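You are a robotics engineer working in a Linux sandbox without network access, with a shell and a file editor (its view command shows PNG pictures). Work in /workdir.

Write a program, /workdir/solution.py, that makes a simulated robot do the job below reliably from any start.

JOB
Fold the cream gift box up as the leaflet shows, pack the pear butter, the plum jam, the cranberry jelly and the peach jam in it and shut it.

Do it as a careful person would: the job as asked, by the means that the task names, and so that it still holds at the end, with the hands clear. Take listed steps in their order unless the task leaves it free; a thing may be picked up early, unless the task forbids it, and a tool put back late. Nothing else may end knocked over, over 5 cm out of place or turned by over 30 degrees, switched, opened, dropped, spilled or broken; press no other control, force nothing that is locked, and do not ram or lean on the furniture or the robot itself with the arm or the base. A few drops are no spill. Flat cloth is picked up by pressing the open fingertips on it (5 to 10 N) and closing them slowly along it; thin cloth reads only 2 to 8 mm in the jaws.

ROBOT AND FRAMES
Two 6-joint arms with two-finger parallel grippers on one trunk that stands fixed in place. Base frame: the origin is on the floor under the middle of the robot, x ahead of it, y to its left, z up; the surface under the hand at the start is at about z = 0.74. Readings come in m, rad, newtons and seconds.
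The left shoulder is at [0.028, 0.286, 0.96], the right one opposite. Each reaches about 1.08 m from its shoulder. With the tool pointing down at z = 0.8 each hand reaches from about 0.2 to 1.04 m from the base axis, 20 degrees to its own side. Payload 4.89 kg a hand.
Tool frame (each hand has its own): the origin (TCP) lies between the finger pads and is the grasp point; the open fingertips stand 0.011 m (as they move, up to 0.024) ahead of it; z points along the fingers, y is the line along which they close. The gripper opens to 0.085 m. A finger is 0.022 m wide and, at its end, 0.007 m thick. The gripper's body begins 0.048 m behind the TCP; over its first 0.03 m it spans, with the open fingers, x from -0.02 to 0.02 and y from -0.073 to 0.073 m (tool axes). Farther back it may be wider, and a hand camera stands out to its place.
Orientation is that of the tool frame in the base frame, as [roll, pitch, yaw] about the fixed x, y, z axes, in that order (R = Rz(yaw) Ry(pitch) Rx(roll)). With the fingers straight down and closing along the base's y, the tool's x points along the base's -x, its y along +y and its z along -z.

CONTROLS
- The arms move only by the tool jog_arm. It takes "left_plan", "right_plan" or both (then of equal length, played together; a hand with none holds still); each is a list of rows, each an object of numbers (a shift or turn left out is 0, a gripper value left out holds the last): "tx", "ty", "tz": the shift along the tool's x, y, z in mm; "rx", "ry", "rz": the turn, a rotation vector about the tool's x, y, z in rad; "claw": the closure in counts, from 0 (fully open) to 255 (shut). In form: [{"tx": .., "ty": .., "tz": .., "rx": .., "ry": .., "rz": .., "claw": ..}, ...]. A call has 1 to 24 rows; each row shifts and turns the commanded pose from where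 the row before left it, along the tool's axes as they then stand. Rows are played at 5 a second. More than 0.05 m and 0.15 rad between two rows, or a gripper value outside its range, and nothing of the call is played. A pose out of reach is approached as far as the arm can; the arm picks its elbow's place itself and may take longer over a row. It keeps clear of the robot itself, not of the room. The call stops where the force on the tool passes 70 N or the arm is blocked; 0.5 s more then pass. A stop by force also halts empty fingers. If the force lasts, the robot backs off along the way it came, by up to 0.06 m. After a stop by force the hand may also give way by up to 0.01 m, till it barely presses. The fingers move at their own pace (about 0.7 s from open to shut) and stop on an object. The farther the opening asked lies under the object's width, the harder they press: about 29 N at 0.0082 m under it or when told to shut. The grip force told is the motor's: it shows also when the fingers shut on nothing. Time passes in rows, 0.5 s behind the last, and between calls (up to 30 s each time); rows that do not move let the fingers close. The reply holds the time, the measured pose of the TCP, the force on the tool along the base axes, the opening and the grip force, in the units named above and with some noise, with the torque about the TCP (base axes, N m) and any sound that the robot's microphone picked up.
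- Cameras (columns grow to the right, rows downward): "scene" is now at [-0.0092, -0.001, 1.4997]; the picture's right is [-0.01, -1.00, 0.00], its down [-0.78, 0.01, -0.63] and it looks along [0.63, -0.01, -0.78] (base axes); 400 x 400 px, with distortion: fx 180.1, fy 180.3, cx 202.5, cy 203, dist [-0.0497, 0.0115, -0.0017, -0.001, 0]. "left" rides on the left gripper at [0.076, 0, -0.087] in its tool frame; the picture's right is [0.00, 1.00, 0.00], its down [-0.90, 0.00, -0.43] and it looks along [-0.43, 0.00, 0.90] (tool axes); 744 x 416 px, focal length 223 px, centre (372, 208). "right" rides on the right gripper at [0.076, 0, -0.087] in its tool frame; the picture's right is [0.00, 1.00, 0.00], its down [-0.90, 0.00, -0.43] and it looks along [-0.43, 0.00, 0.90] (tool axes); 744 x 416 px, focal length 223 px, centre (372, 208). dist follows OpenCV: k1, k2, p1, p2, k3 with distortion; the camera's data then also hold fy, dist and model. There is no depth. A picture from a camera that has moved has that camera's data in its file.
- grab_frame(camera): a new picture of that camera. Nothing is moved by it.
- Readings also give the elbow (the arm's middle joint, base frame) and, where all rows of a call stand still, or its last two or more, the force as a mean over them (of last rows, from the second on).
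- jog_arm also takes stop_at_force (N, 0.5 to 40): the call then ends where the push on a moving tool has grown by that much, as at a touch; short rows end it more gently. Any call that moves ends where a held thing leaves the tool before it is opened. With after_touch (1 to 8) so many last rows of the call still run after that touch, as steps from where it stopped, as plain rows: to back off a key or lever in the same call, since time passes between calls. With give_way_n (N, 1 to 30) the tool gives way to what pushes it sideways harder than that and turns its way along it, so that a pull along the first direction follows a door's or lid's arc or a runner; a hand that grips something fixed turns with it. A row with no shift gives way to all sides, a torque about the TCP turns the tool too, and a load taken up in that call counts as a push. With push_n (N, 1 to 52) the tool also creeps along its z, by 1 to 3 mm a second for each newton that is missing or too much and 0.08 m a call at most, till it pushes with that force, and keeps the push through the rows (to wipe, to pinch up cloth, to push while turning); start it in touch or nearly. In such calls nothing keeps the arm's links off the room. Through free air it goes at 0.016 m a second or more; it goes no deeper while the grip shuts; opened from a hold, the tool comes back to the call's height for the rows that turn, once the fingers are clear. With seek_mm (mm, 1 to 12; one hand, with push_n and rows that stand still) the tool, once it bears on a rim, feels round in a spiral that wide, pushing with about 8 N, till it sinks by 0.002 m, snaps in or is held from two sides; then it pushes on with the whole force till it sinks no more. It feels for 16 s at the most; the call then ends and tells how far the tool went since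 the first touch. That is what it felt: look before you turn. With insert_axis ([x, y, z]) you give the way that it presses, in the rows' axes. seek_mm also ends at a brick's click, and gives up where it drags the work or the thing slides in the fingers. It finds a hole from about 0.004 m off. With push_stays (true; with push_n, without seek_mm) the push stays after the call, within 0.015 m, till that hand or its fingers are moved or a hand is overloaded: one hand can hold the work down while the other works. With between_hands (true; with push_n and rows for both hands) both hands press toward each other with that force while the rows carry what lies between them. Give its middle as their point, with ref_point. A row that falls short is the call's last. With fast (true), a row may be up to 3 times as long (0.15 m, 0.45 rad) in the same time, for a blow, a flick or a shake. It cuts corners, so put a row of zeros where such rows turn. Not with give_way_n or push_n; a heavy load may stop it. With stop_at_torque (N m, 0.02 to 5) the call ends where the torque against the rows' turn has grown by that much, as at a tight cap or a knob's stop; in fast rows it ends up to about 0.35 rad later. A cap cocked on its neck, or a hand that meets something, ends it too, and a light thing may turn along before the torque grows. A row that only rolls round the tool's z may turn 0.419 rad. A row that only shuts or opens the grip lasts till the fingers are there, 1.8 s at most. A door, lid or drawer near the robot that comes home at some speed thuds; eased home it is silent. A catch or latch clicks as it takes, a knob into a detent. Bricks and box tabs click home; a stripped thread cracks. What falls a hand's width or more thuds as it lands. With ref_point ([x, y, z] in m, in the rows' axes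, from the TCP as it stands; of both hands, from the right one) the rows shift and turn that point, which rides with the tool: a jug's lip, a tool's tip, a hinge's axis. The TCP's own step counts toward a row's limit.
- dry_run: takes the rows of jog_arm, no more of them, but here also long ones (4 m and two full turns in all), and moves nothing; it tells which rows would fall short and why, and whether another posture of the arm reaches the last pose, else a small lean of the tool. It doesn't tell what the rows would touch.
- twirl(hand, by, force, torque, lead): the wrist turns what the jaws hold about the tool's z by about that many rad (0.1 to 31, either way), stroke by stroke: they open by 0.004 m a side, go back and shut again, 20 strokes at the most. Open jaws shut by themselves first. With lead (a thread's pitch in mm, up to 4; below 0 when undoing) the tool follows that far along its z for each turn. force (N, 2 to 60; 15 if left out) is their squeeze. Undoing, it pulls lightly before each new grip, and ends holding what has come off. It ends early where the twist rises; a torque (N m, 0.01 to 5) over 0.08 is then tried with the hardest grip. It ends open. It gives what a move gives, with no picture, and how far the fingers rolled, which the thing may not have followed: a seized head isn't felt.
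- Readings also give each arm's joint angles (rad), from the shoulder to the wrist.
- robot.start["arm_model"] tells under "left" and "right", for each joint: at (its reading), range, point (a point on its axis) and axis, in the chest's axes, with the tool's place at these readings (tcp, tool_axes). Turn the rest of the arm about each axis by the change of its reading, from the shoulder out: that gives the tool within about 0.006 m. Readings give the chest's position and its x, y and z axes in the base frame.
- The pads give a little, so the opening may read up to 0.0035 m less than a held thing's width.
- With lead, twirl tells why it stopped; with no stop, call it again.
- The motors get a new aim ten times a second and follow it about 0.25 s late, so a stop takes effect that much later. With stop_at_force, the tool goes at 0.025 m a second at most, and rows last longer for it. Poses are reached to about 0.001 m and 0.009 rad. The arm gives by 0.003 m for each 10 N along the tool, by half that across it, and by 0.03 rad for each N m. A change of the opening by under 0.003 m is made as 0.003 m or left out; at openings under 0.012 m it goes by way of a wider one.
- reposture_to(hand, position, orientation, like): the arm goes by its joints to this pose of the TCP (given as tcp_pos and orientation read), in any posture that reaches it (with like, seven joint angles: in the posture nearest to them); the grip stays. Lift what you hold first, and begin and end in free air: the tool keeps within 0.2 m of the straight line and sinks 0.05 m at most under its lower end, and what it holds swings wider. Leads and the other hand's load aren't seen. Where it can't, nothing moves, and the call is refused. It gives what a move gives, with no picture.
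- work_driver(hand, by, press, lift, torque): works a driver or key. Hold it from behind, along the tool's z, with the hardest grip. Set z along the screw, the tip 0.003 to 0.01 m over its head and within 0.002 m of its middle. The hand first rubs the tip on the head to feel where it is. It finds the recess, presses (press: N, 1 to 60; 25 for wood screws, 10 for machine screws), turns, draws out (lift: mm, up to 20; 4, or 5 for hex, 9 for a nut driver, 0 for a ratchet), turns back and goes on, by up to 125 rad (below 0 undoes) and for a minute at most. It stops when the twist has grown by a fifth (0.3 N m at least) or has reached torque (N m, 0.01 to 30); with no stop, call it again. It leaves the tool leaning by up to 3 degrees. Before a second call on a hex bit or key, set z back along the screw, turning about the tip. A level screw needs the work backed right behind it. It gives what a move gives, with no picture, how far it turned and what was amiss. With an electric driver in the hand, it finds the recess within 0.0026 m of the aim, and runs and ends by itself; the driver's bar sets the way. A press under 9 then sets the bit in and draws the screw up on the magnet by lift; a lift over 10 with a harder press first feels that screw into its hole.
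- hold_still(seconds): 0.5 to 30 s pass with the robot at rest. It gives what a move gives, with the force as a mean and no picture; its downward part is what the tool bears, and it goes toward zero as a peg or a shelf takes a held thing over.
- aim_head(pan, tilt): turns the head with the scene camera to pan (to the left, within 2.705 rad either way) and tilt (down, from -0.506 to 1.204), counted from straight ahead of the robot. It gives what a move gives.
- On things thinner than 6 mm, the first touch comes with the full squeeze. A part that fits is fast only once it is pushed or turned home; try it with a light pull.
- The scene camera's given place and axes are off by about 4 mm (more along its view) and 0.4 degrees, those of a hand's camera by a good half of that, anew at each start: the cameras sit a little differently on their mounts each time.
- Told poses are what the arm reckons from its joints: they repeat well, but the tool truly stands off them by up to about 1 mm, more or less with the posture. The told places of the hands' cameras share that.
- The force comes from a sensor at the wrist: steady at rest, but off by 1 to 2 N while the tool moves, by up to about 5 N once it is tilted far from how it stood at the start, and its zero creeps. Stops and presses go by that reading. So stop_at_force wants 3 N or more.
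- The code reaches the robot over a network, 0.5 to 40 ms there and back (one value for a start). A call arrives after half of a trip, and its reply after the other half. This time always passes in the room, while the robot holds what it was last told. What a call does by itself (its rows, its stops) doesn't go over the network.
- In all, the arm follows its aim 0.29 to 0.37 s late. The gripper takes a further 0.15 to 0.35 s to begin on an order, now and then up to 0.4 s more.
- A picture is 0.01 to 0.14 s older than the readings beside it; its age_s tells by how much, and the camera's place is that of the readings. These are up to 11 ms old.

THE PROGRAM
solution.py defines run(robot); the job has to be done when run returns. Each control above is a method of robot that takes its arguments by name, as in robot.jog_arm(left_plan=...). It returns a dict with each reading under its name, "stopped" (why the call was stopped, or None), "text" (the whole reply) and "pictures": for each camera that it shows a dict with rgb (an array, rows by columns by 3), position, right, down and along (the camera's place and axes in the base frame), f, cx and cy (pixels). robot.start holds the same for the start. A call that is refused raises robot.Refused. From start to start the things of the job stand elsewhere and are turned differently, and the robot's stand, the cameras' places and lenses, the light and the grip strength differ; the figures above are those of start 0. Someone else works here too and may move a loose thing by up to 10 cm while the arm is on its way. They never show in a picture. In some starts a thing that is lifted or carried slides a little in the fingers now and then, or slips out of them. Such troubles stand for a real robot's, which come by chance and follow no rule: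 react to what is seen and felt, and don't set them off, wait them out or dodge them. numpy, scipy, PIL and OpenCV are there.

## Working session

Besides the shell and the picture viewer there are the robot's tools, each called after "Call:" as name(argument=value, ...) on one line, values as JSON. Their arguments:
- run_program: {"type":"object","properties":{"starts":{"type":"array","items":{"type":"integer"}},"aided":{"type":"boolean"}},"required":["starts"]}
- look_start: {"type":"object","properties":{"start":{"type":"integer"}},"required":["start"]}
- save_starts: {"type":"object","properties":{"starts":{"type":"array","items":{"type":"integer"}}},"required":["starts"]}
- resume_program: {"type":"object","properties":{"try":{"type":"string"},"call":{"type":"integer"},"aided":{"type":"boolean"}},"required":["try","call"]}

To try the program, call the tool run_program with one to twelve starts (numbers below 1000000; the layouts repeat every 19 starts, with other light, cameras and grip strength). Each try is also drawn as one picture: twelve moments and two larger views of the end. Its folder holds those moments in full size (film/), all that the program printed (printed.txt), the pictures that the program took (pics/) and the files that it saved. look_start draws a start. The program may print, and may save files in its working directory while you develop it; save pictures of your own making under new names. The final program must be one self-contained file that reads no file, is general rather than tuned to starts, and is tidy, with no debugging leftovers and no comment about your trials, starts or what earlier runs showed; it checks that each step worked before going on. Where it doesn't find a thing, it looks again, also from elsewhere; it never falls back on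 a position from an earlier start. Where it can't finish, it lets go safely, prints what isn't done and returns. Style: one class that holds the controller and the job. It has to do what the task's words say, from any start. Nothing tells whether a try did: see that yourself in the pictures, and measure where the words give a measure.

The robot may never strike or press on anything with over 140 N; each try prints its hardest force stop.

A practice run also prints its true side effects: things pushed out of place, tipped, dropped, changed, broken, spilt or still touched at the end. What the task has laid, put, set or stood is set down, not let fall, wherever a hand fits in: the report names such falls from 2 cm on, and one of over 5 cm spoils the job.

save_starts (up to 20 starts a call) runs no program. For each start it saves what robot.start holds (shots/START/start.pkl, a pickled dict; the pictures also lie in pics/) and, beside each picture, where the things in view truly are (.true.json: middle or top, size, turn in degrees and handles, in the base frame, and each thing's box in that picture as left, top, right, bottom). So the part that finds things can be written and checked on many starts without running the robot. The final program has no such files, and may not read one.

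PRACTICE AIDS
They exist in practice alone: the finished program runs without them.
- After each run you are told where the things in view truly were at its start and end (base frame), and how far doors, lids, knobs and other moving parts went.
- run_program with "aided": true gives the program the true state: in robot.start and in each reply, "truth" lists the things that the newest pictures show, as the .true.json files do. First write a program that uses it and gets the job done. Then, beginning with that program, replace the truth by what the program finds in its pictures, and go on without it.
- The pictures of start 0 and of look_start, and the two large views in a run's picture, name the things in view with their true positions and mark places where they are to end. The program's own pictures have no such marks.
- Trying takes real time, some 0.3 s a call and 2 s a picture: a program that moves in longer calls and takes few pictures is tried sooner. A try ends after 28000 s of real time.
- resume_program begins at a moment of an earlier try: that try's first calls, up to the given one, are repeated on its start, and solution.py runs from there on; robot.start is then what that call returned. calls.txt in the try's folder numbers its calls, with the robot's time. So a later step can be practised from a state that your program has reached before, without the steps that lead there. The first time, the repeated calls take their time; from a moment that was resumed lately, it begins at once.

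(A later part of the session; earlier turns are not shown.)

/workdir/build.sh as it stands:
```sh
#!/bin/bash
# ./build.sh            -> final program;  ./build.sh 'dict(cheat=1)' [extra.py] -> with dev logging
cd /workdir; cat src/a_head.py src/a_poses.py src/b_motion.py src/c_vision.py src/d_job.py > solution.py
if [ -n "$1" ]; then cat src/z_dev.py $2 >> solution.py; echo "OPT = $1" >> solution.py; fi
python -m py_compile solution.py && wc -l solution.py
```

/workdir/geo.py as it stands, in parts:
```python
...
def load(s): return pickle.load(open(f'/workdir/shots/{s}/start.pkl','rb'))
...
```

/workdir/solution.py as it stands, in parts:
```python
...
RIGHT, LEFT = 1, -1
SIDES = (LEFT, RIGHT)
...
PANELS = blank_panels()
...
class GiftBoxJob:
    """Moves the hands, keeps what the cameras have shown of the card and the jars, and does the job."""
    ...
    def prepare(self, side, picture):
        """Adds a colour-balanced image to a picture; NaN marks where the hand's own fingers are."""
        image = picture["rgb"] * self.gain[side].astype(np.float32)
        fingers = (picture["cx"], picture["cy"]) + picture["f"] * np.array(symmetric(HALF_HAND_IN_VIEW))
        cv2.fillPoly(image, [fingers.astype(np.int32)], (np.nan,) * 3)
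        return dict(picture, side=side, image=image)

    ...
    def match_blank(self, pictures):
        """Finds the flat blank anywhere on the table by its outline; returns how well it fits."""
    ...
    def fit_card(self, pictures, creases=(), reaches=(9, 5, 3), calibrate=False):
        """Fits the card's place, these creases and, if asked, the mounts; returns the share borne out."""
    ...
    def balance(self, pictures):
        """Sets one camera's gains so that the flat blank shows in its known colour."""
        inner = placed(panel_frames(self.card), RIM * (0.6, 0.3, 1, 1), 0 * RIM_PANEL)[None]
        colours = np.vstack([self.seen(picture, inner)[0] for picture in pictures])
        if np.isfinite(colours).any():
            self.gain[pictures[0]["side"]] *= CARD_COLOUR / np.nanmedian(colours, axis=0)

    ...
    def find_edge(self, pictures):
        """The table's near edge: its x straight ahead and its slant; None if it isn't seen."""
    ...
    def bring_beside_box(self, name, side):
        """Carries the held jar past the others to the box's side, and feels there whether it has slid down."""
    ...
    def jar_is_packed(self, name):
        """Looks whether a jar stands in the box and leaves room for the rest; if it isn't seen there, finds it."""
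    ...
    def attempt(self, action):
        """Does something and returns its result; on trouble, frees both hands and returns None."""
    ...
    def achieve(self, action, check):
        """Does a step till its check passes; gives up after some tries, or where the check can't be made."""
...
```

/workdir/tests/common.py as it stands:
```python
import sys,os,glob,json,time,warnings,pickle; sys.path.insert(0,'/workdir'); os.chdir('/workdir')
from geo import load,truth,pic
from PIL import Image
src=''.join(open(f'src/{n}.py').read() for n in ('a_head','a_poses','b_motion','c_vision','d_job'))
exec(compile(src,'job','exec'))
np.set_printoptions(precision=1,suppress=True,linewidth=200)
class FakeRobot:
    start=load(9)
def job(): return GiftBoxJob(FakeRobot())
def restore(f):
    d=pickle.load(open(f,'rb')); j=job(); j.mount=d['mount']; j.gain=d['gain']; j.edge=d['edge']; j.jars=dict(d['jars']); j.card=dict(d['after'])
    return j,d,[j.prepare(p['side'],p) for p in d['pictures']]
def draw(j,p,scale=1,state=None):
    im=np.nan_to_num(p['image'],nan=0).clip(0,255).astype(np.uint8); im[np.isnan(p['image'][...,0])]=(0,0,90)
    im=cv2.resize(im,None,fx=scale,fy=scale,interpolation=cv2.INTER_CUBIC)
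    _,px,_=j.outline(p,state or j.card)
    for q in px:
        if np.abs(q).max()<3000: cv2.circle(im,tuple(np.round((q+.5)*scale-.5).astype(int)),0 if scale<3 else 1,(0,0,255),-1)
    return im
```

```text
truly, at the start (base frame, m): cream gift box middle [0.661, 0.015, 0.741], turned -108.0 degrees; pear butter middle [0.569, 0.217, 0.758], turned -167.0 degrees; cream gift box inside top [0.665, 0.014, 0.742], turned -108.0 degrees; plum jam middle [0.88, 0.262, 0.758], turned 26.0 degrees; cranberry jelly middle [0.769, -0.308, 0.758], turned 20.0 degrees; peach jam middle [0.653, -0.27, 0.758], turned -36.0 degrees; cream gift box left front ear middle [0.615, 0.154, 0.741], turned to -0.0 degrees (shut 90.0, open 0.0); cream gift box front wall middle [0.579, 0.041, 0.741], turned to 0.0 degrees (shut 90.0, open 0.0); cream gift box left outer wall middle [0.7, 0.136, 0.741], turned to -0.0 degrees (shut 90.0, open 0.0); cream gift box left wall top middle [0.71, 0.168, 0.741], turned to 0.0 degrees (shut 90.0, open 0.0); cream gift box left inner wall middle [0.719, 0.199, 0.741], turned to 0.0 degrees (shut 90.0, open 0.0); cream gift box right inner wall middle [0.603, -0.169, 0.741], turned to 0.0 degrees (shut 90.0, open 0.0); cream gift box right wall top middle [0.613, -0.138, 0.741], turned to 0.0 degrees (shut 90.0, open 0.0); cream gift box right outer wall middle [0.623, -0.106, 0.741], turned to -0.0 degrees (shut 90.0, open 0.0); cream gift box right front ear middle [0.544, -0.072, 0.741], turned to -0.0 degrees (shut 90.0, open 0.0); cream gift box right back ear middle [0.707, -0.123, 0.741], turned to 0.0 degrees (shut 90.0, open 0.0)
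truly, at the end (base frame, m): cream gift box right wall top middle [0.698, -0.086, 0.803], turned to 88.4 degrees (shut 90.0, open 0.0); cream gift box left wall top middle [0.701, 0.102, 0.803], turned to 88.5 degrees (shut 90.0, open 0.0); cream gift box right outer wall middle [0.698, -0.088, 0.772], turned to 89.6 degrees (shut 90.0, open 0.0); cream gift box right lid wing middle [0.698, -0.08, 0.778], turned to 88.3 degrees (shut 90.0, open 0.0); cream gift box left outer wall middle [0.701, 0.104, 0.772], turned to 89.6 degrees (shut 90.0, open 0.0); cream gift box right inner wall middle [0.698, -0.083, 0.773], turned to 91.6 degrees (shut 90.0, open 0.0); cream gift box left inner wall middle [0.701, 0.099, 0.773], turned to 90.9 degrees (shut 90.0, open 0.0); cream gift box lid middle [0.699, 0.008, 0.801], turned to 90.9 degrees (shut 90.0, open 0.0); cream gift box front wall middle [0.643, 0.009, 0.772], turned to 89.2 degrees (shut 90.0, open 0.0); cream gift box tuck flap middle [0.645, 0.009, 0.771], turned to 88.7 degrees (shut 90.0, open 0.0); cream gift box back wall middle [0.755, 0.007, 0.772], turned to 91.2 degrees (shut 90.0, open 0.0)
truly, parts that move: cream gift box left front ear turns from 90 (shut) to 0 (open) degrees: -0 at the start, -27.7 to 151.4 on the way, 89.5 at the end; cream gift box front wall turns from 90 (shut) to 0 (open) degrees: 0 at the start, 0 to 148.9 on the way, 89.2 at the end; cream gift box left outer wall turns from 90 (shut) to 0 (open) degrees: -0 at the start, -0.1 to 90.4 on the way, 89.6 at the end; cream gift box left wall top turns from 90 (shut) to 0 (open) degrees: 0 at the start, -0.8 to 104 on the way, 88.5 at the end; cream gift box left inner wall turns from 90 (shut) to 0 (open) degrees: 0 at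 the start, 0 to 95.4 on the way, 90.9 at the end; cream gift box right inner wall turns from 90 (shut) to 0 (open) degrees: 0 at the start, 0 to 93.8 on the way, 91.6 at the end; cream gift box right wall top turns from 90 (shut) to 0 (open) degrees: 0 at the start, 0 to 103.8 on the way, 88.4 at the end; cream gift box right outer wall turns from 90 (shut) to 0 (open) degrees: -0 at the start, -0.1 to 90.4 on the way, 89.6 at the end
The box is folded, packed and shut.

start 337: the program ran to its end; ended at 972 s after 430 calls; force stops 0; side effects: none; picture: runs/067_start337/film.png
truly, at the start (base frame, m): cream gift box middle [0.672, -0.027, 0.741], turned -108.0 degrees; pear butter middle [0.577, 0.205, 0.758], turned -163.0 degrees; cream gift box inside top [0.676, -0.028, 0.742], turned -108.0 degrees; plum jam middle [0.828, 0.226, 0.758], turned -96.0 degrees; cranberry jelly middle [0.721, -0.275, 0.758], turned 35.0 degrees; peach jam middle [0.915, -0.321, 0.758], turned 136.0 degrees; cream gift box right inner wall middle [0.612, -0.211, 0.741], turned to 0.0 degrees (shut 90.0, open 0.0); cream gift box right wall top middle [0.622, -0.179, 0.741], turned to 0.0 degrees (shut 90.0, open 0.0); cream gift box right back ear middle [0.717, -0.166, 0.741], turned to 0.0 degrees (shut 90.0, open 0.0); cream gift box right outer wall middle [0.633, -0.148, 0.741], turned to -0.0 degrees (shut 90.0, open 0.0); cream gift box right lid wing middle [0.803, -0.186, 0.741], turned to 0.0 degrees (shut 90.0, open 0.0); cream gift box right front ear middle [0.554, -0.113, 0.741], turned to -0.0 degrees (shut 90.0, open 0.0); cream gift box back wall middle [0.755, -0.054, 0.741], turned to -0.0 degrees (shut 90.0, open 0.0); cream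 gift box left front ear middle [0.628, 0.112, 0.741], turned to -0.0 degrees (shut 90.0, open 0.0); cream gift box lid middle [0.837, -0.081, 0.741], turned to -0.0 degrees (shut 90.0, open 0.0); cream gift box front wall middle [0.59, 0.0, 0.741], turned to 0.0 degrees (shut 90.0, open 0.0)
truly, at the end (base frame, m): cream gift box left wall top middle [0.697, 0.089, 0.803], turned to 88.4 degrees (shut 90.0, open 0.0); cream gift box right wall top middle [0.697, -0.098, 0.803], turned to 88.5 degrees (shut 90.0, open 0.0); cream gift box left outer wall middle [0.697, 0.092, 0.772], turned to 89.6 degrees (shut 90.0, open 0.0); cream gift box right outer wall middle [0.697, -0.1, 0.772], turned to 89.6 degrees (shut 90.0, open 0.0); cream gift box left inner wall middle [0.697, 0.087, 0.773], turned to 91.0 degrees (shut 90.0, open 0.0); cream gift box right lid wing middle [0.697, -0.092, 0.778], turned to 88.4 degrees (shut 90.0, open 0.0); cream gift box right inner wall middle [0.697, -0.096, 0.773], turned to 91.5 degrees (shut 90.0, open 0.0); cream gift box lid middle [0.697, -0.004, 0.801], turned to 90.9 degrees (shut 90.0, open 0.0); cream gift box front wall middle [0.641, -0.004, 0.772], turned to 89.2 degrees (shut 90.0, open 0.0); cream gift box tuck flap middle [0.643, -0.004, 0.771], turned to 88.7 degrees (shut 90.0, open 0.0); cream gift box back wall middle [0.752, -0.004, 0.772], turned to 91.2 degrees (shut 90.0, open 0.0)
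truly, parts that move: cream gift box right inner wall turns from 90 (shut) to 0 (open) degrees: 0 at the start, 0 to 96.7 on the way, 91.5 at the end; cream gift box right wall top turns from 90 (shut) to 0 (open) degrees: 0 at the start, 0 to 103.6 on the way, 88.5 at the end; cream gift box right back ear turns from 90 (shut) to 0 (open) degrees: 0 at the start, -27.6 to 148.9 on the way, 89.5 at the end; cream gift box right outer wall turns from 90 (shut) to 0 (open) degrees: -0 at the start, -0.1 to 90.4 on the way, 89.6 at the end; cream gift box right lid wing turns from 90 (shut) to 0 (open) degrees: 0 at the start, -0.4 to 94.1 on the way, 88.4 at the end; cream gift box right front ear turns from 90 (shut) to 0 (open) degrees: -0 at the start, -24.9 to 152.4 on the way, 89.5 at the end; cream gift box back wall turns from 90 (shut) to 0 (open) degrees: -0 at the start, -1 to 152.4 on the way, 91.2 at the end; cream gift box left front ear turns from 90 (shut) to 0 (open) degrees: -0 at the start, -24.9 to 150.7 on the way, 89.5 at the end
The box is folded, packed and shut.

start 338: the program ran to its end; ended at 984 s after 460 calls; force stops 0; side effects: none; picture: runs/067_start338/film.png
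truly, at the start (base frame, m): cream gift box middle [0.692, 0.137, 0.741], turned -79.0 degrees; pear butter middle [0.59, 0.495, 0.758], turned -23.0 degrees; cream gift box inside top [0.696, 0.138, 0.742], turned -79.0 degrees; plum jam middle [0.713, 0.383, 0.758], turned -5.0 degrees; cranberry jelly middle [0.745, -0.168, 0.758], turned -39.0 degrees; peach jam middle [0.657, -0.279, 0.758], turned 96.0 degrees; cream gift box left inner wall middle [0.654, 0.327, 0.741], turned to 0.0 degrees (shut 90.0, open 0.0); cream gift box left wall top middle [0.661, 0.294, 0.741], turned to 0.0 degrees (shut 90.0, open 0.0); cream gift box left outer wall middle [0.667, 0.262, 0.741], turned to -0.0 degrees (shut 90.0, open 0.0); cream gift box left front ear middle [0.585, 0.236, 0.741], turned to -0.0 degrees (shut 90.0, open 0.0); cream gift box right front ear middle [0.631, 0.005, 0.741], turned to -0.0 degrees (shut 90.0, open 0.0); cream gift box left back ear middle [0.753, 0.27, 0.741], turned to 0.0 degrees (shut 90.0, open 0.0); cream gift box right inner wall middle [0.73, -0.052, 0.741], turned to 0.0 degrees (shut 90.0, open 0.0); cream gift box right wall top middle [0.723, -0.02, 0.741], turned to 0.0 degrees (shut 90.0, open 0.0); cream gift box right outer wall middle [0.717, 0.013, 0.741], turned to -0.0 degrees (shut 90.0, open 0.0); cream gift box left lid wing middle [0.841, 0.28, 0.741], turned to 0.0 degrees (shut 90.0, open 0.0)
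truly, at the end (base frame, m): cream gift box right wall top middle [0.701, -0.09, 0.803], turned to 89.9 degrees (shut 90.0, open 0.0); cream gift box left wall top middle [0.695, 0.097, 0.803], turned to 88.6 degrees (shut 90.0, open 0.0); cream gift box right outer wall middle [0.701, -0.092, 0.772], turned to 89.6 degrees (shut 90.0, open 0.0); cream gift box right lid wing middle [0.7, -0.085, 0.778], turned to 88.3 degrees (shut 90.0, open 0.0); cream gift box left outer wall middle [0.695, 0.1, 0.772], turned to 89.6 degrees (shut 90.0, open 0.0); cream gift box right inner wall middle [0.701, -0.088, 0.773], turned to 90.2 degrees (shut 90.0, open 0.0); cream gift box left inner wall middle [0.696, 0.095, 0.773], turned to 90.8 degrees (shut 90.0, open 0.0); cream gift box lid middle [0.698, 0.004, 0.801], turned to 90.9 degrees (shut 90.0, open 0.0); cream gift box front wall middle [0.642, 0.002, 0.772], turned to 89.2 degrees (shut 90.0, open 0.0); cream gift box tuck flap middle [0.644, 0.002, 0.771], turned to 88.7 degrees (shut 90.0, open 0.0)
truly, parts that move: cream gift box left inner wall turns from 90 (shut) to 0 (open) degrees: 0 at the start, 0 to 106 on the way, 90.8 at the end; cream gift box left wall top turns from 90 (shut) to 0 (open) degrees: 0 at the start, -0.9 to 103.8 on the way, 88.6 at the end; cream gift box left outer wall turns from 90 (shut) to 0 (open) degrees: -0 at the start, -0.1 to 90.4 on the way, 89.6 at the end; cream gift box left front ear turns from 90 (shut) to 0 (open) degrees: -0 at the start, -27.7 to 150.4 on the way, 89.5 at the end; cream gift box right front ear turns from 90 (shut) to 0 (open) degrees: -0 at the start, -27.7 to 150.8 on the way, 89.5 at the end; cream gift box left back ear turns from 90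 (shut) to 0 (open) degrees: 0 at the start, -27.6 to 157 on the way, 89.5 at the end; cream gift box right inner wall turns from 90 (shut) to 0 (open) degrees: 0 at the start, 0 to 103.1 on the way, 90.2 at the end; cream gift box right wall top turns from 90 (shut) to 0 (open) degrees: 0 at the start, 0 to 103.4 on the way, 89.9 at the end
The box is folded, packed and shut.
```

```bash
cd /workdir && cp solution.py final_067.py && rm -rf src_067 && cp -r src src_067
cat > tests/montage.py <<'E'
import sys,glob,os
from PIL import Image,ImageDraw
runs=sorted(glob.glob(f'runs/{sys.argv[1]}_start*'))
W=Image.new('RGB',(4*400,3*2*200))
for i,r in enumerate(runs):
    L=sorted(f for f in glob.glob(r+'/pics/*_left.png'))
    for k,f in enumerate((L[-4],L[-2])):
        im=Image.open(f).convert('RGB').crop((272,120,492,260) if 0 else (222,90,522,240)).resize((400,200),Image.LANCZOS)
        ImageDraw.Draw(im).text((4,4),r[-3:]+' '+os.path.basename(f)[:3],fill=(255,255,0))
        W.paste(im,(400*(i%4),400*(i//4)+200*k))
W.save('view/m.png')
E
python tests/montage.py 067
```

```text
(no output)
```

View /workdir/view/m.png

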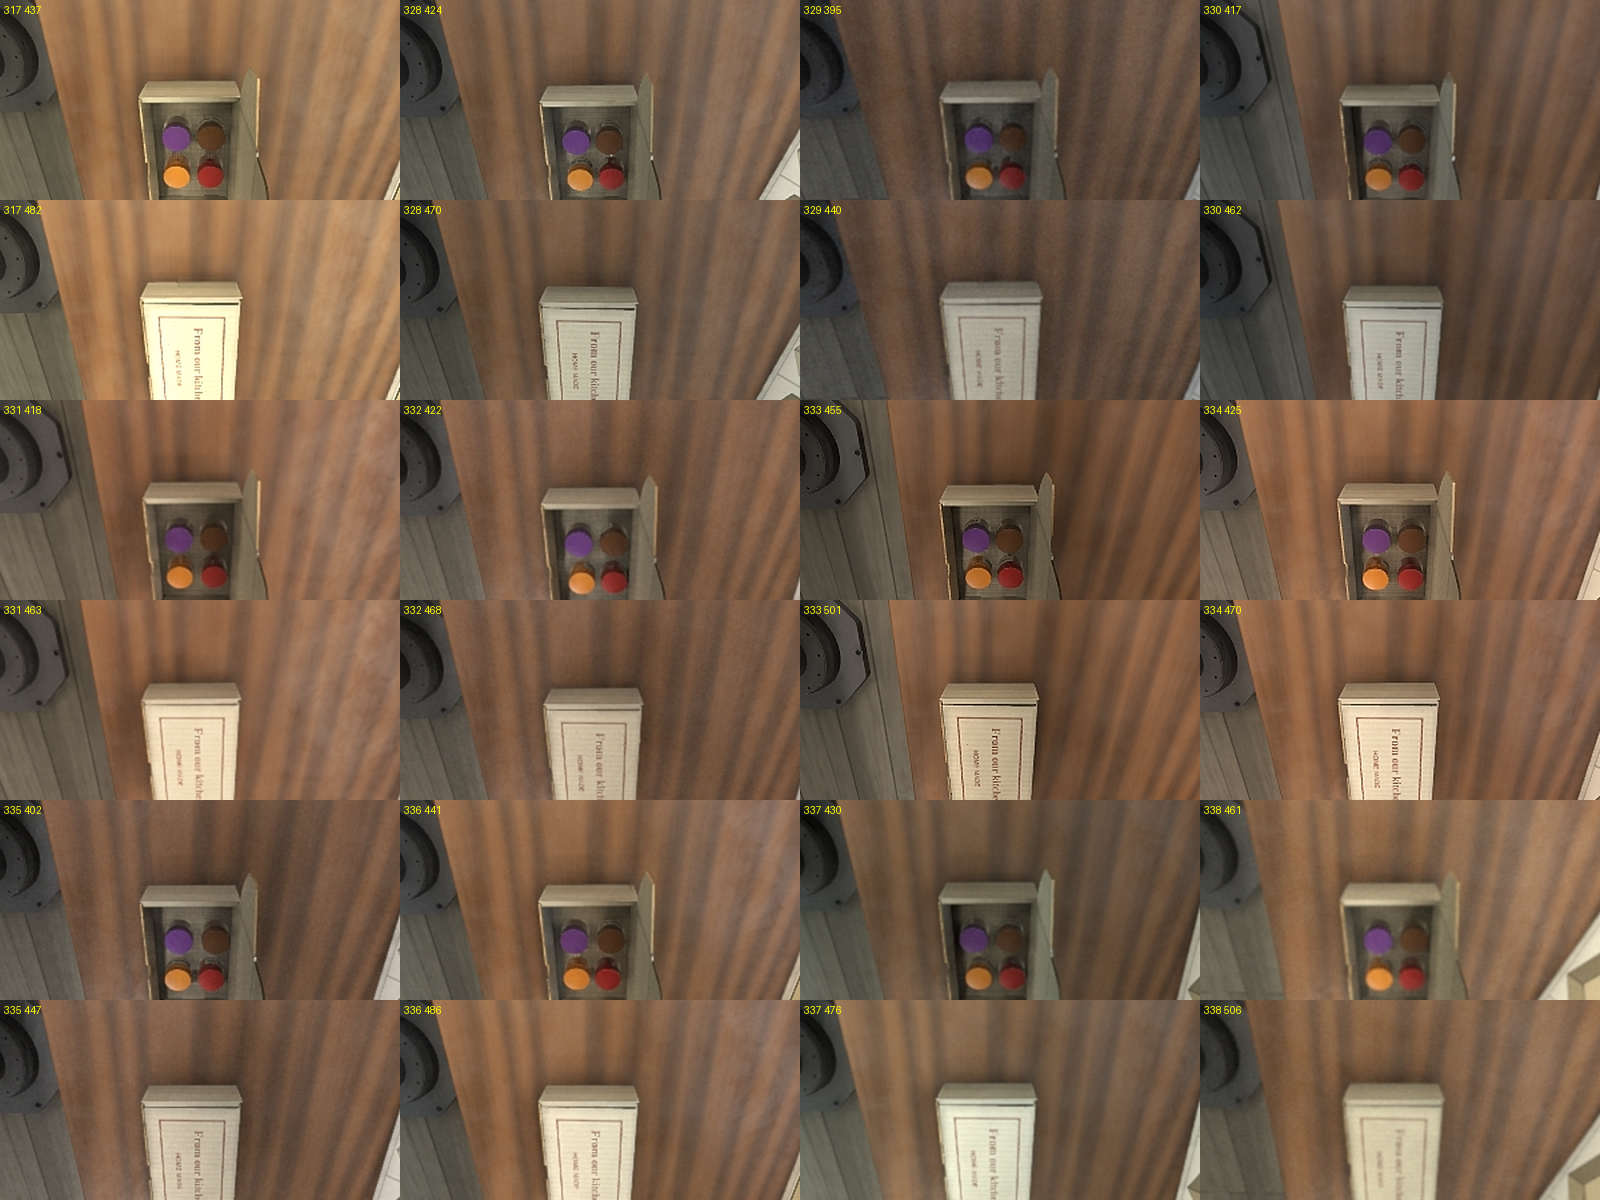

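```bash
cd /workdir && ls runs/067_start332/pics | grep png | tr '\n' ' '; echo; awk '{print $1,$2,$4}' runs/067_start332/calls.txt | sed -n 10,62p | tr '\n' ';'
```

```text
000_left.png 000_right.png 000_scene.png 002_left.png 003_right.png 006_left.png 007_right.png 011_right.png 018_left.png 019_right.png 022_left.png 023_right.png 027_right.png 040_left.png 041_right.png 043_left.png 044_right.png 066_left.png 067_right.png 084_left.png 085_right.png 110_left.png 111_right.png 133_left.png 134_right.png 154_left.png 155_right.png 178_left.png 179_right.png 198_left.png 199_right.png 248_left.png 249_right.png 267_left.png 268_right.png 285_left.png 286_right.png 320_left.png 321_right.png 330_left.png 331_right.png 336_left.png 353_left.png 354_right.png 359_left.png 376_left.png 377_right.png 382_right.png 399_left.png 400_right.png 405_right.png 422_left.png 423_right.png 441_left.png 442_right.png 468_left.png 469_right.png 471_left.png 472_right.png 
10 12.7 jog_arm;11 14.4 jog_arm;12 15.7 jog_arm;13 17.0 jog_arm;14 20.5 jog_arm;15 20.5 grab_frame;16 20.5 grab_frame;17 24.0 jog_arm;18 24.0 grab_frame;19 24.1 grab_frame;20 28.9 jog_arm;21 30.4 jog_arm;22 30.4 grab_frame;23 31.7 jog_arm;24 33.8 jog_arm;25 35.7 jog_arm;26 37.0 jog_arm;27 39.9 jog_arm;28 41.6 jog_arm;29 42.7 jog_arm;30 44.0 jog_arm;31 47.5 jog_arm;32 47.5 grab_frame;33 47.5 grab_frame;34 51.0 jog_arm;35 51.0 grab_frame;36 51.1 grab_frame;37 55.6 jog_arm;38 56.7 jog_arm;39 58.2 jog_arm;40 59.5 jog_arm;41 60.6 jog_arm;42 61.7 jog_arm;43 62.8 jog_arm;44 63.9 jog_arm;45 65.3 jog_arm;46 66.6 jog_arm;47 67.7 jog_arm;48 68.8 jog_arm;49 74.3 jog_arm;50 77.2 jog_arm;51 78.7 jog_arm;52 81.8 jog_arm;53 81.8 grab_frame;54 81.8 grab_frame;55 85.5 jog_arm;56 86.6 jog_arm;57 88.1 jog_arm;58 89.4 jog_arm;59 90.5 jog_arm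;60 91.6 jog_arm;61 93.1 jog_arm;62 94.4 jog_arm;
```

```bash
cd /workdir && python -c "
from PIL import Image
d='runs/067_start332/pics/'
n=['003_right','011_right','019_right','027_right']
W=Image.new('RGB',(744*2,416*2))
for i,k in enumerate(n): W.paste(Image.open(d+k+'.png'),(744*(i%2),416*(i//2)))
W.save('view/m332.png')"; cat runs/067_start332/pics/011_right.json runs/067_start332/pics/027_right.json
```

```text
{"position": [0.8133, -0.225, 0.8759], "right": [-0.0012, 1.0, 0.0044], "down": [0.6612, -0.0025, 0.7502], "along": [0.7502, 0.0038, -0.6612], "f": 223.4, "cx": 372.0, "cy": 208.0, "age_s": 0.077}{"position": [0.6334, -0.2746, 0.8765], "right": [0.0013, 1.0, -0.0009], "down": [0.6652, -0.0002, 0.7467], "along": [0.7466, -0.0015, -0.6652], "f": 223.4, "cx": 372.0, "cy": 208.0, "age_s": 0.069}
```

View /workdir/view/m332.png

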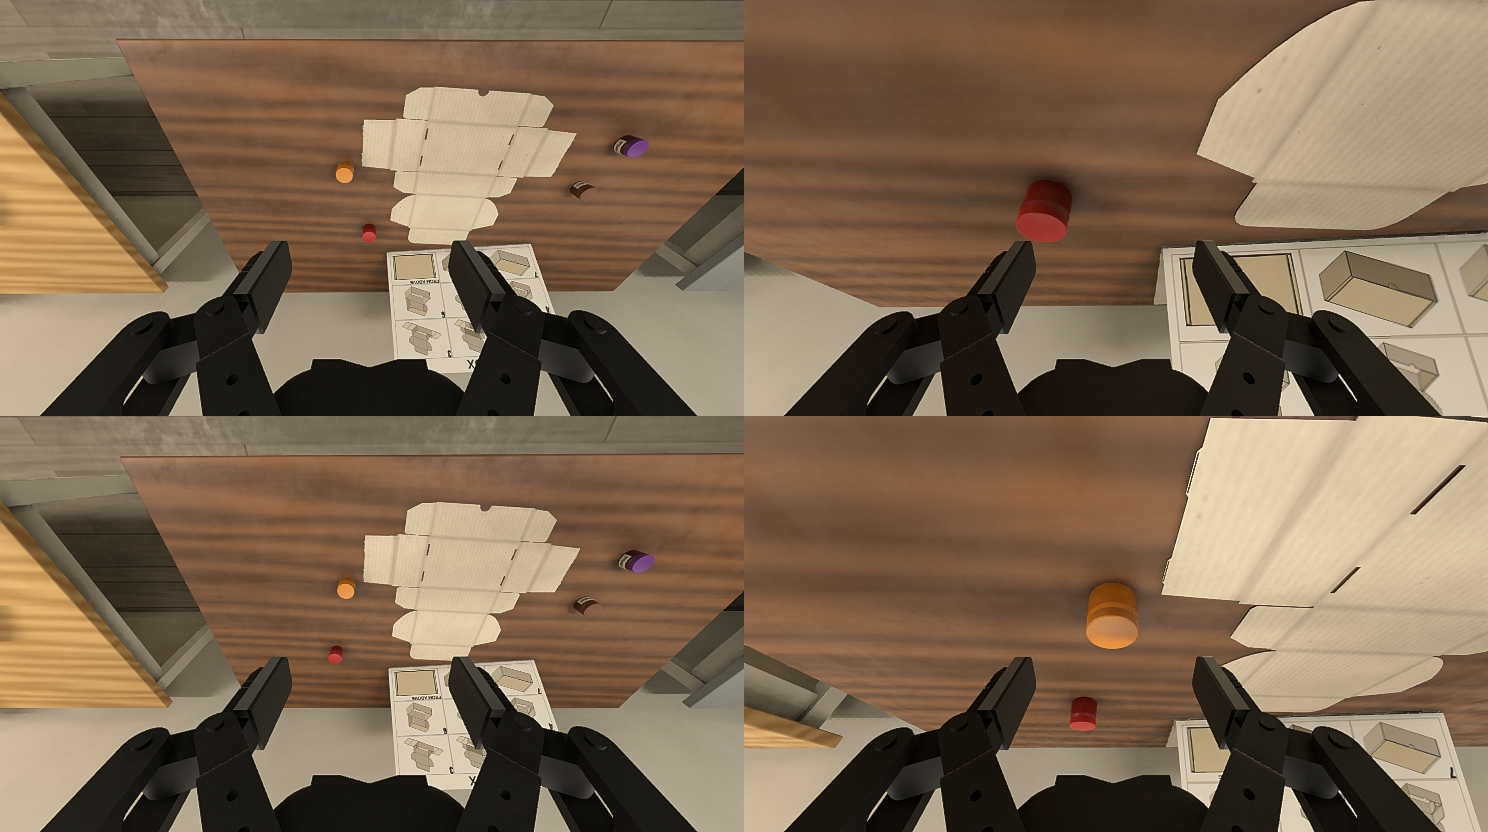

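```bash
cd /workdir && cat > tests/t_317.py <<'E'
from common import *
j=job(); d='runs/063_start317/pics/'
P=[]
for f in sorted(glob.glob(d+'00[2-7]_*.png')):
    p=json.load(open(f[:-3]+'json')); p['rgb']=np.array(Image.open(f).convert('RGB')); P.append(j.prepare(LEFT if 'left' in f else RIGHT,p))
print(j.match_blank(P))
for s in SIDES: j.balance([p for p in P if p['side']==s])
P=[j.prepare(p['side'],p) for p in P]; j.fit_card(P); print(j.fit_card(P,reaches=(4,3,3),calibrate=True)); e=j.find_edge(P)
open('exp2/slid.py','w').write(f'''
def run(robot):
    j = GiftBoxJob(robot)
    j.mount = {{k: np.array(v) for k, v in { {k:v.tolist() for k,v in j.mount.items()} }.items()}}
    j.gain = {{k: np.array(v) for k, v in { {k:v.tolist() for k,v in j.gain.items()} }.items()}}
    j.edge = {tuple(map(float,e))}
    j.card.update({{k: 90.0 for k in PANELS if k not in ("floor", "lid", "tuck") and "wing" not in k}}, x=702.0, y=5.0, yaw=-90.0)
    j.jars = {{"pear butter": np.array([651.0, 320]), "plum jam": np.array([860.0, 291]), "cranberry jelly": np.array([770.0, -308]), "peach jam": np.array([648.0, -295])}}
    j.carrier = LEFT
    name = "pear butter"
    j.attempt(lambda: j.bring_beside_box(name, LEFT))
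    print("after check", j.reading["left_tcp_pos"], j.carrier)
    print("packed?", j.attempt(lambda: j.jar_is_packed(name)), j.jars)
    print("achieved", j.achieve(partial(j.put_jar_in, name), partial(j.jar_is_packed, name)), j.card["x"], j.card["y"])
''')
E
python tests/t_317.py && cat final_067.py exp2/slid.py > solution.py && python -m py_compile solution.py
```

```text
0.9357589483261108
0.9897586688762924
```

Call:
resume_program(try="063_start317", call=314)

```text
start 317: the program ran to its end; ended at 739 s after 45 calls; force stops 0; side effects: none; picture: runs/068_start317/film.png
truly, at the start (base frame, m): cream gift box middle [0.661, 0.016, 0.741], turned -108.0 degrees; pear butter middle [0.568, 0.218, 0.758], turned -166.0 degrees; cream gift box inside top [0.665, 0.014, 0.742], turned -108.0 degrees; plum jam middle [0.88, 0.263, 0.758], turned 26.0 degrees; cranberry jelly middle [0.77, -0.308, 0.758], turned 20.0 degrees; peach jam middle [0.653, -0.27, 0.758], turned -36.0 degrees; cream gift box left front ear middle [0.615, 0.154, 0.741], turned to -0.0 degrees (shut 90.0, open 0.0); cream gift box right inner wall middle [0.603, -0.169, 0.741], turned to 0.0 degrees (shut 90.0, open 0.0); cream gift box front wall middle [0.579, 0.042, 0.741], turned to 0.0 degrees (shut 90.0, open 0.0); cream gift box right wall top middle [0.613, -0.137, 0.741], turned to 0.0 degrees (shut 90.0, open 0.0); cream gift box left outer wall middle [0.7, 0.137, 0.741], turned to -0.0 degrees (shut 90.0, open 0.0); cream gift box left wall top middle [0.71, 0.168, 0.741], turned to 0.0 degrees (shut 90.0, open 0.0); cream gift box left inner wall middle [0.719, 0.2, 0.741], turned to 0.0 degrees (shut 90.0, open 0.0); cream gift box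 right back ear middle [0.707, -0.123, 0.741], turned to 0.0 degrees (shut 90.0, open 0.0); cream gift box right outer wall middle [0.623, -0.106, 0.741], turned to -0.0 degrees (shut 90.0, open 0.0); cream gift box right lid wing middle [0.794, -0.143, 0.741], turned to 0.0 degrees (shut 90.0, open 0.0)
truly, at the end (base frame, m): cream gift box middle [0.702, 0.005, 0.741], turned -90.0 degrees; pear butter middle [0.728, 0.035, 0.76], turned -173.0 degrees; cream gift box inside top [0.706, 0.005, 0.742], turned -90.0 degrees; plum jam middle [0.86, 0.291, 0.758], turned 27.0 degrees; cranberry jelly middle [0.77, -0.308, 0.758], turned 20.0 degrees; peach jam middle [0.648, -0.295, 0.758], turned -36.0 degrees; cream gift box left lid wing middle [0.759, 0.116, 0.859], turned to 0.0 degrees (shut 90.0, open 0.0); cream gift box right lid wing middle [0.76, -0.106, 0.859], turned to 0.0 degrees (shut 90.0, open 0.0); cream gift box left wall top middle [0.701, 0.099, 0.803], turned to 88.8 degrees (shut 90.0, open 0.0); cream gift box right wall top middle [0.702, -0.089, 0.803], turned to 88.7 degrees (shut 90.0, open 0.0); cream gift box left outer wall middle [0.701, 0.101, 0.772], turned to 89.6 degrees (shut 90.0, open 0.0); cream gift box right outer wall middle [0.702, -0.091, 0.772], turned to 89.6 degrees (shut 90.0, open 0.0); cream gift box right inner wall middle [0.702, -0.087, 0.773], turned to 91.7 degrees (shut 90.0, open 0.0); cream gift box left inner wall middle [0.701, 0.096, 0.773], turned to 90.5 degrees (shut 90.0, open 0.0); cream gift box left back ear middle [0.733, 0.099, 0.771], turned to 89.5 degrees (shut 90.0, open 0.0); cream gift box tuck flap middle [0.76, 0.005, 0.941], turned to 0.7 degrees (shut 90.0, open 0.0)
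truly, parts that move: cream gift box left front ear turns from 90 (shut) to 0 (open) degrees: -0 at the start, -0 to 89.5 on the way, 89.5 at the end; cream gift box right inner wall turns from 90 (shut) to 0 (open) degrees: 0 at the start, 0 to 91.7 on the way, 91.7 at the end; cream gift box front wall turns from 90 (shut) to 0 (open) degrees: 0 at the start, 0 to 89.1 on the way, 89.1 at the end; cream gift box right wall top turns from 90 (shut) to 0 (open) degrees: 0 at the start, 0 to 88.7 on the way, 88.7 at the end; cream gift box left outer wall turns from 90 (shut) to 0 (open) degrees: -0 at the start, -0 to 89.6 on the way, 89.6 at the end; cream gift box left wall top turns from 90 (shut) to 0 (open) degrees: 0 at the start, 0 to 88.8 on the way, 88.8 at the end; cream gift box left inner wall turns from 90 (shut) to 0 (open) degrees: 0 at the start, 0 to 90.5 on the way, 90.5 at the end; cream gift box right back ear turns from 90 (shut) to 0 (open) degrees: 0 at the start, 0 to 89.5 on the way, 89.5 at the end
Trouble: the pear butter has slid down in the fingers.
after check [0.6131, 0.1903, 0.9901] None
packed? False {'peach jam': array([ 650., -294.]), 'cranberry jelly': array([ 770., -306.]), 'plum jam': array([860., 291.]), 'pear butter': array([653., 189.])}
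achieved True 700.592113598103 5.333455937611669
```

```bash
cd /workdir && cp final_067.py solution.py && ./build.sh && cmp solution.py final_067.py && echo same
```

```text
1355 solution.py
same
```

Call:
run_program(starts=[339,340,341,342,343,344,345,346,347,348,349,350])

```text
start 339: the program ran to its end; ended at 1024 s after 457 calls; force stops 0; side effects: none; picture: runs/069_start339/film.png
truly, at the start (base frame, m): cream gift box middle [0.754, -0.112, 0.741], turned -87.0 degrees; pear butter middle [0.889, 0.276, 0.758], turned -72.0 degrees; cream gift box inside top [0.758, -0.112, 0.742], turned -87.0 degrees; plum jam middle [0.903, 0.106, 0.758], turned 113.0 degrees; cranberry jelly middle [0.645, -0.497, 0.758], turned 175.0 degrees; peach jam middle [0.634, -0.407, 0.758], turned -24.0 degrees; cream gift box right front ear middle [0.675, -0.235, 0.741], turned to -0.0 degrees (shut 90.0, open 0.0); cream gift box left front ear middle [0.663, 0.001, 0.741], turned to -0.0 degrees (shut 90.0, open 0.0); cream gift box right inner wall middle [0.764, -0.305, 0.741], turned to 0.0 degrees (shut 90.0, open 0.0); cream gift box right wall top middle [0.762, -0.273, 0.741], turned to 0.0 degrees (shut 90.0, open 0.0); cream gift box front wall middle [0.668, -0.117, 0.741], turned to 0.0 degrees (shut 90.0, open 0.0); cream gift box right outer wall middle [0.76, -0.239, 0.741], turned to -0.0 degrees (shut 90.0, open 0.0); cream gift box left inner wall middle [0.744, 0.08, 0.741], turned to 0.0 degrees (shut 90.0, open 0.0); cream gift box left wall top middle [0.746, 0.048, 0.741], turned to 0.0 degrees (shut 90.0, open 0.0); cream gift box left outer wall middle [0.748, 0.014, 0.741], turned to -0.0 degrees (shut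 90.0, open 0.0); cream gift box right back ear middle [0.845, -0.226, 0.741], turned to 0.0 degrees (shut 90.0, open 0.0)
truly, at the end (base frame, m): cream gift box left wall top middle [0.698, 0.095, 0.803], turned to 89.2 degrees (shut 90.0, open 0.0); cream gift box right wall top middle [0.699, -0.092, 0.803], turned to 88.7 degrees (shut 90.0, open 0.0); cream gift box left outer wall middle [0.698, 0.098, 0.772], turned to 89.6 degrees (shut 90.0, open 0.0); cream gift box left inner wall middle [0.698, 0.092, 0.773], turned to 90.2 degrees (shut 90.0, open 0.0); cream gift box right outer wall middle [0.699, -0.094, 0.772], turned to 89.6 degrees (shut 90.0, open 0.0); cream gift box right lid wing middle [0.699, -0.087, 0.778], turned to 88.4 degrees (shut 90.0, open 0.0); cream gift box right inner wall middle [0.699, -0.09, 0.773], turned to 91.3 degrees (shut 90.0, open 0.0); cream gift box lid middle [0.699, 0.002, 0.801], turned to 90.9 degrees (shut 90.0, open 0.0); cream gift box front wall middle [0.642, 0.001, 0.772], turned to 89.2 degrees (shut 90.0, open 0.0); cream gift box tuck flap middle [0.644, 0.001, 0.771], turned to 88.7 degrees (shut 90.0, open 0.0); cream gift box back wall middle [0.754, 0.002, 0.772], turned to 91.2 degrees (shut 90.0, open 0.0)
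truly, parts that move: cream gift box right front ear turns from 90 (shut) to 0 (open) degrees: -0 at the start, -24 to 150 on the way, 89.5 at the end; cream gift box left front ear turns from 90 (shut) to 0 (open) degrees: -0 at the start, -24 to 147.8 on the way, 89.5 at the end; cream gift box right inner wall turns from 90 (shut) to 0 (open) degrees: 0 at the start, 0 to 92.4 on the way, 91.3 at the end; cream gift box right wall top turns from 90 (shut) to 0 (open) degrees: 0 at the start, 0 to 104.1 on the way, 88.7 at the end; cream gift box front wall turns from 90 (shut) to 0 (open) degrees: 0 at the start, 0 to 147.7 on the way, 89.2 at the end; cream gift box right outer wall turns from 90 (shut) to 0 (open) degrees: -0 at the start, -0.1 to 90.4 on the way, 89.6 at the end; cream gift box left inner wall turns from 90 (shut) to 0 (open) degrees: 0 at the start, 0 to 98.9 on the way, 90.2 at the end; cream gift box left wall top turns from 90 (shut) to 0 (open) degrees: 0 at the start, -0.9 to 104.2 on the way, 89.2 at the end
Trouble: the plum jam has slid down in the fingers.
The box is folded, packed and shut.

start 340: the program ran to its end; ended at 934 s after 434 calls; force stops 0; side effects: none; picture: runs/069_start340/film.png
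truly, at the start (base frame, m): cream gift box middle [0.685, 0.05, 0.741], turned -64.0 degrees; pear butter middle [0.63, 0.294, 0.758], turned -106.0 degrees; cream gift box inside top [0.689, 0.051, 0.742], turned -64.0 degrees; plum jam middle [0.705, 0.399, 0.758], turned -147.0 degrees; cranberry jelly middle [0.618, -0.222, 0.758], turned -13.0 degrees; peach jam middle [0.813, -0.204, 0.758], turned 145.0 degrees; cream gift box right front ear middle [0.66, -0.094, 0.741], turned to -0.0 degrees (shut 90.0, open 0.0); cream gift box right inner wall middle [0.77, -0.124, 0.741], turned to 0.0 degrees (shut 90.0, open 0.0); cream gift box left inner wall middle [0.601, 0.223, 0.741], turned to 0.0 degrees (shut 90.0, open 0.0); cream gift box right wall top middle [0.755, -0.095, 0.741], turned to 0.0 degrees (shut 90.0, open 0.0); cream gift box left wall top middle [0.615, 0.194, 0.741], turned to 0.0 degrees (shut 90.0, open 0.0); cream gift box right outer wall middle [0.741, -0.065, 0.741], turned to -0.0 degrees (shut 90.0, open 0.0); cream gift box left outer wall middle [0.63, 0.164, 0.741], turned to -0.0 degrees (shut 90.0, open 0.0); cream gift box left back ear middle [0.71, 0.193, 0.741], turned to 0.0 degrees (shut 90.0, open 0.0); cream gift box left front ear middle [0.557, 0.119, 0.741], turned to -0.0 degrees (shut 90.0, open 0.0); cream gift box front wall middle [0.607, 0.012, 0.741], turned to 0.0 degrees (shut 90.0, open 0.0)
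truly, at the end (base frame, m): cream gift box right wall top middle [0.701, -0.089, 0.803], turned to 88.6 degrees (shut 90.0, open 0.0); cream gift box left wall top middle [0.698, 0.098, 0.803], turned to 87.4 degrees (shut 90.0, open 0.0); cream gift box right outer wall middle [0.701, -0.091, 0.772], turned to 89.6 degrees (shut 90.0, open 0.0); cream gift box left outer wall middle [0.698, 0.101, 0.772], turned to 89.6 degrees (shut 90.0, open 0.0); cream gift box right lid wing middle [0.701, -0.084, 0.778], turned to 88.3 degrees (shut 90.0, open 0.0); cream gift box right inner wall middle [0.701, -0.087, 0.773], turned to 91.5 degrees (shut 90.0, open 0.0); cream gift box left inner wall middle [0.698, 0.096, 0.773], turned to 91.9 degrees (shut 90.0, open 0.0); cream gift box lid middle [0.7, 0.005, 0.801], turned to 90.9 degrees (shut 90.0, open 0.0); cream gift box front wall middle [0.643, 0.004, 0.772], turned to 89.2 degrees (shut 90.0, open 0.0); cream gift box tuck flap middle [0.645, 0.004, 0.771], turned to 88.7 degrees (shut 90.0, open 0.0); cream gift box back wall middle [0.755, 0.006, 0.772], turned to 91.2 degrees (shut 90.0, open 0.0)
truly, parts that move: cream gift box right front ear turns from 90 (shut) to 0 (open) degrees: -0 at the start, -26.7 to 150.7 on the way, 89.5 at the end; cream gift box right inner wall turns from 90 (shut) to 0 (open) degrees: 0 at the start, 0 to 92.9 on the way, 91.5 at the end; cream gift box left inner wall turns from 90 (shut) to 0 (open) degrees: 0 at the start, 0 to 92.6 on the way, 91.9 at the end; cream gift box right wall top turns from 90 (shut) to 0 (open) degrees: 0 at the start, 0 to 104 on the way, 88.6 at the end; cream gift box left wall top turns from 90 (shut) to 0 (open) degrees: 0 at the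 start, -0.9 to 104 on the way, 87.4 at the end; cream gift box right outer wall turns from 90 (shut) to 0 (open) degrees: -0 at the start, -0.1 to 90.4 on the way, 89.6 at the end; cream gift box left outer wall turns from 90 (shut) to 0 (open) degrees: -0 at the start, -0.1 to 90.4 on the way, 89.6 at the end; cream gift box left back ear turns from 90 (shut) to 0 (open) degrees: 0 at the start, -27.6 to 155.5 on the way, 89.5 at the end
The box is folded, packed and shut.

start 341: the program ran to its end; ended at 928 s after 409 calls; force stops 0; side effects: none; picture: runs/069_start341/film.png
truly, at the start (base frame, m): cream gift box middle [0.639, 0.034, 0.741], turned -100.0 degrees; pear butter middle [0.647, 0.287, 0.758], turned -4.0 degrees; cream gift box inside top [0.643, 0.034, 0.742], turned -100.0 degrees; plum jam middle [0.764, 0.208, 0.758], turned 176.0 degrees; cranberry jelly middle [0.692, -0.392, 0.758], turned -83.0 degrees; peach jam middle [0.603, -0.295, 0.758], turned 54.0 degrees; cream gift box left front ear middle [0.576, 0.165, 0.741], turned to -0.0 degrees (shut 90.0, open 0.0); cream gift box right inner wall middle [0.606, -0.156, 0.741], turned to 0.0 degrees (shut 90.0, open 0.0); cream gift box left wall top middle [0.667, 0.192, 0.741], turned to 0.0 degrees (shut 90.0, open 0.0); cream gift box right wall top middle [0.611, -0.124, 0.741], turned to 0.0 degrees (shut 90.0, open 0.0); cream gift box left outer wall middle [0.661, 0.159, 0.741], turned to -0.0 degrees (shut 90.0, open 0.0); cream gift box left inner wall middle [0.673, 0.224, 0.741], turned to 0.0 degrees (shut 90.0, open 0.0); cream gift box front wall middle [0.554, 0.049, 0.741], turned to 0.0 degrees (shut 90.0, open 0.0); cream gift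 box right outer wall middle [0.617, -0.091, 0.741], turned to -0.0 degrees (shut 90.0, open 0.0); cream gift box right front ear middle [0.535, -0.067, 0.741], turned to -0.0 degrees (shut 90.0, open 0.0); cream gift box right back ear middle [0.703, -0.097, 0.741], turned to 0.0 degrees (shut 90.0, open 0.0)
truly, at the end (base frame, m): cream gift box right wall top middle [0.701, -0.086, 0.803], turned to 89.2 degrees (shut 90.0, open 0.0); cream gift box left wall top middle [0.699, 0.101, 0.803], turned to 88.8 degrees (shut 90.0, open 0.0); cream gift box right outer wall middle [0.701, -0.089, 0.772], turned to 89.6 degrees (shut 90.0, open 0.0); cream gift box left outer wall middle [0.699, 0.103, 0.772], turned to 89.6 degrees (shut 90.0, open 0.0); cream gift box right lid wing middle [0.701, -0.081, 0.778], turned to 88.3 degrees (shut 90.0, open 0.0); cream gift box right inner wall middle [0.701, -0.084, 0.773], turned to 90.8 degrees (shut 90.0, open 0.0); cream gift box left inner wall middle [0.699, 0.098, 0.773], turned to 90.6 degrees (shut 90.0, open 0.0); cream gift box lid middle [0.7, 0.007, 0.801], turned to 90.9 degrees (shut 90.0, open 0.0); cream gift box front wall middle [0.644, 0.007, 0.772], turned to 89.2 degrees (shut 90.0, open 0.0); cream gift box tuck flap middle [0.646, 0.007, 0.771], turned to 88.7 degrees (shut 90.0, open 0.0)
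truly, parts that move: cream gift box left front ear turns from 90 (shut) to 0 (open) degrees: -0 at the start, -27.7 to 152.7 on the way, 89.5 at the end; cream gift box right inner wall turns from 90 (shut) to 0 (open) degrees: 0 at the start, 0 to 107.7 on the way, 90.8 at the end; cream gift box left wall top turns from 90 (shut) to 0 (open) degrees: 0 at the start, -0.8 to 104 on the way, 88.8 at the end; cream gift box right wall top turns from 90 (shut) to 0 (open) degrees: 0 at the start, 0 to 103.9 on the way, 89.2 at the end; cream gift box left outer wall turns from 90 (shut) to 0 (open) degrees: -0 at the start, -0.1 to 90.4 on the way, 89.6 at the end; cream gift box left inner wall turns from 90 (shut) to 0 (open) degrees: 0 at the start, 0 to 106.6 on the way, 90.6 at the end; cream gift box front wall turns from 90 (shut) to 0 (open) degrees: 0 at the start, 0 to 149.7 on the way, 89.2 at the end; cream gift box right outer wall turns from 90 (shut) to 0 (open) degrees: -0 at the start, -0.1 to 90.4 on the way, 89.6 at the end
The box is folded, packed and shut.

start 342: the program ran to its end; ended at 971 s after 442 calls; force stops 0; side effects: none; picture: runs/069_start342/film.png
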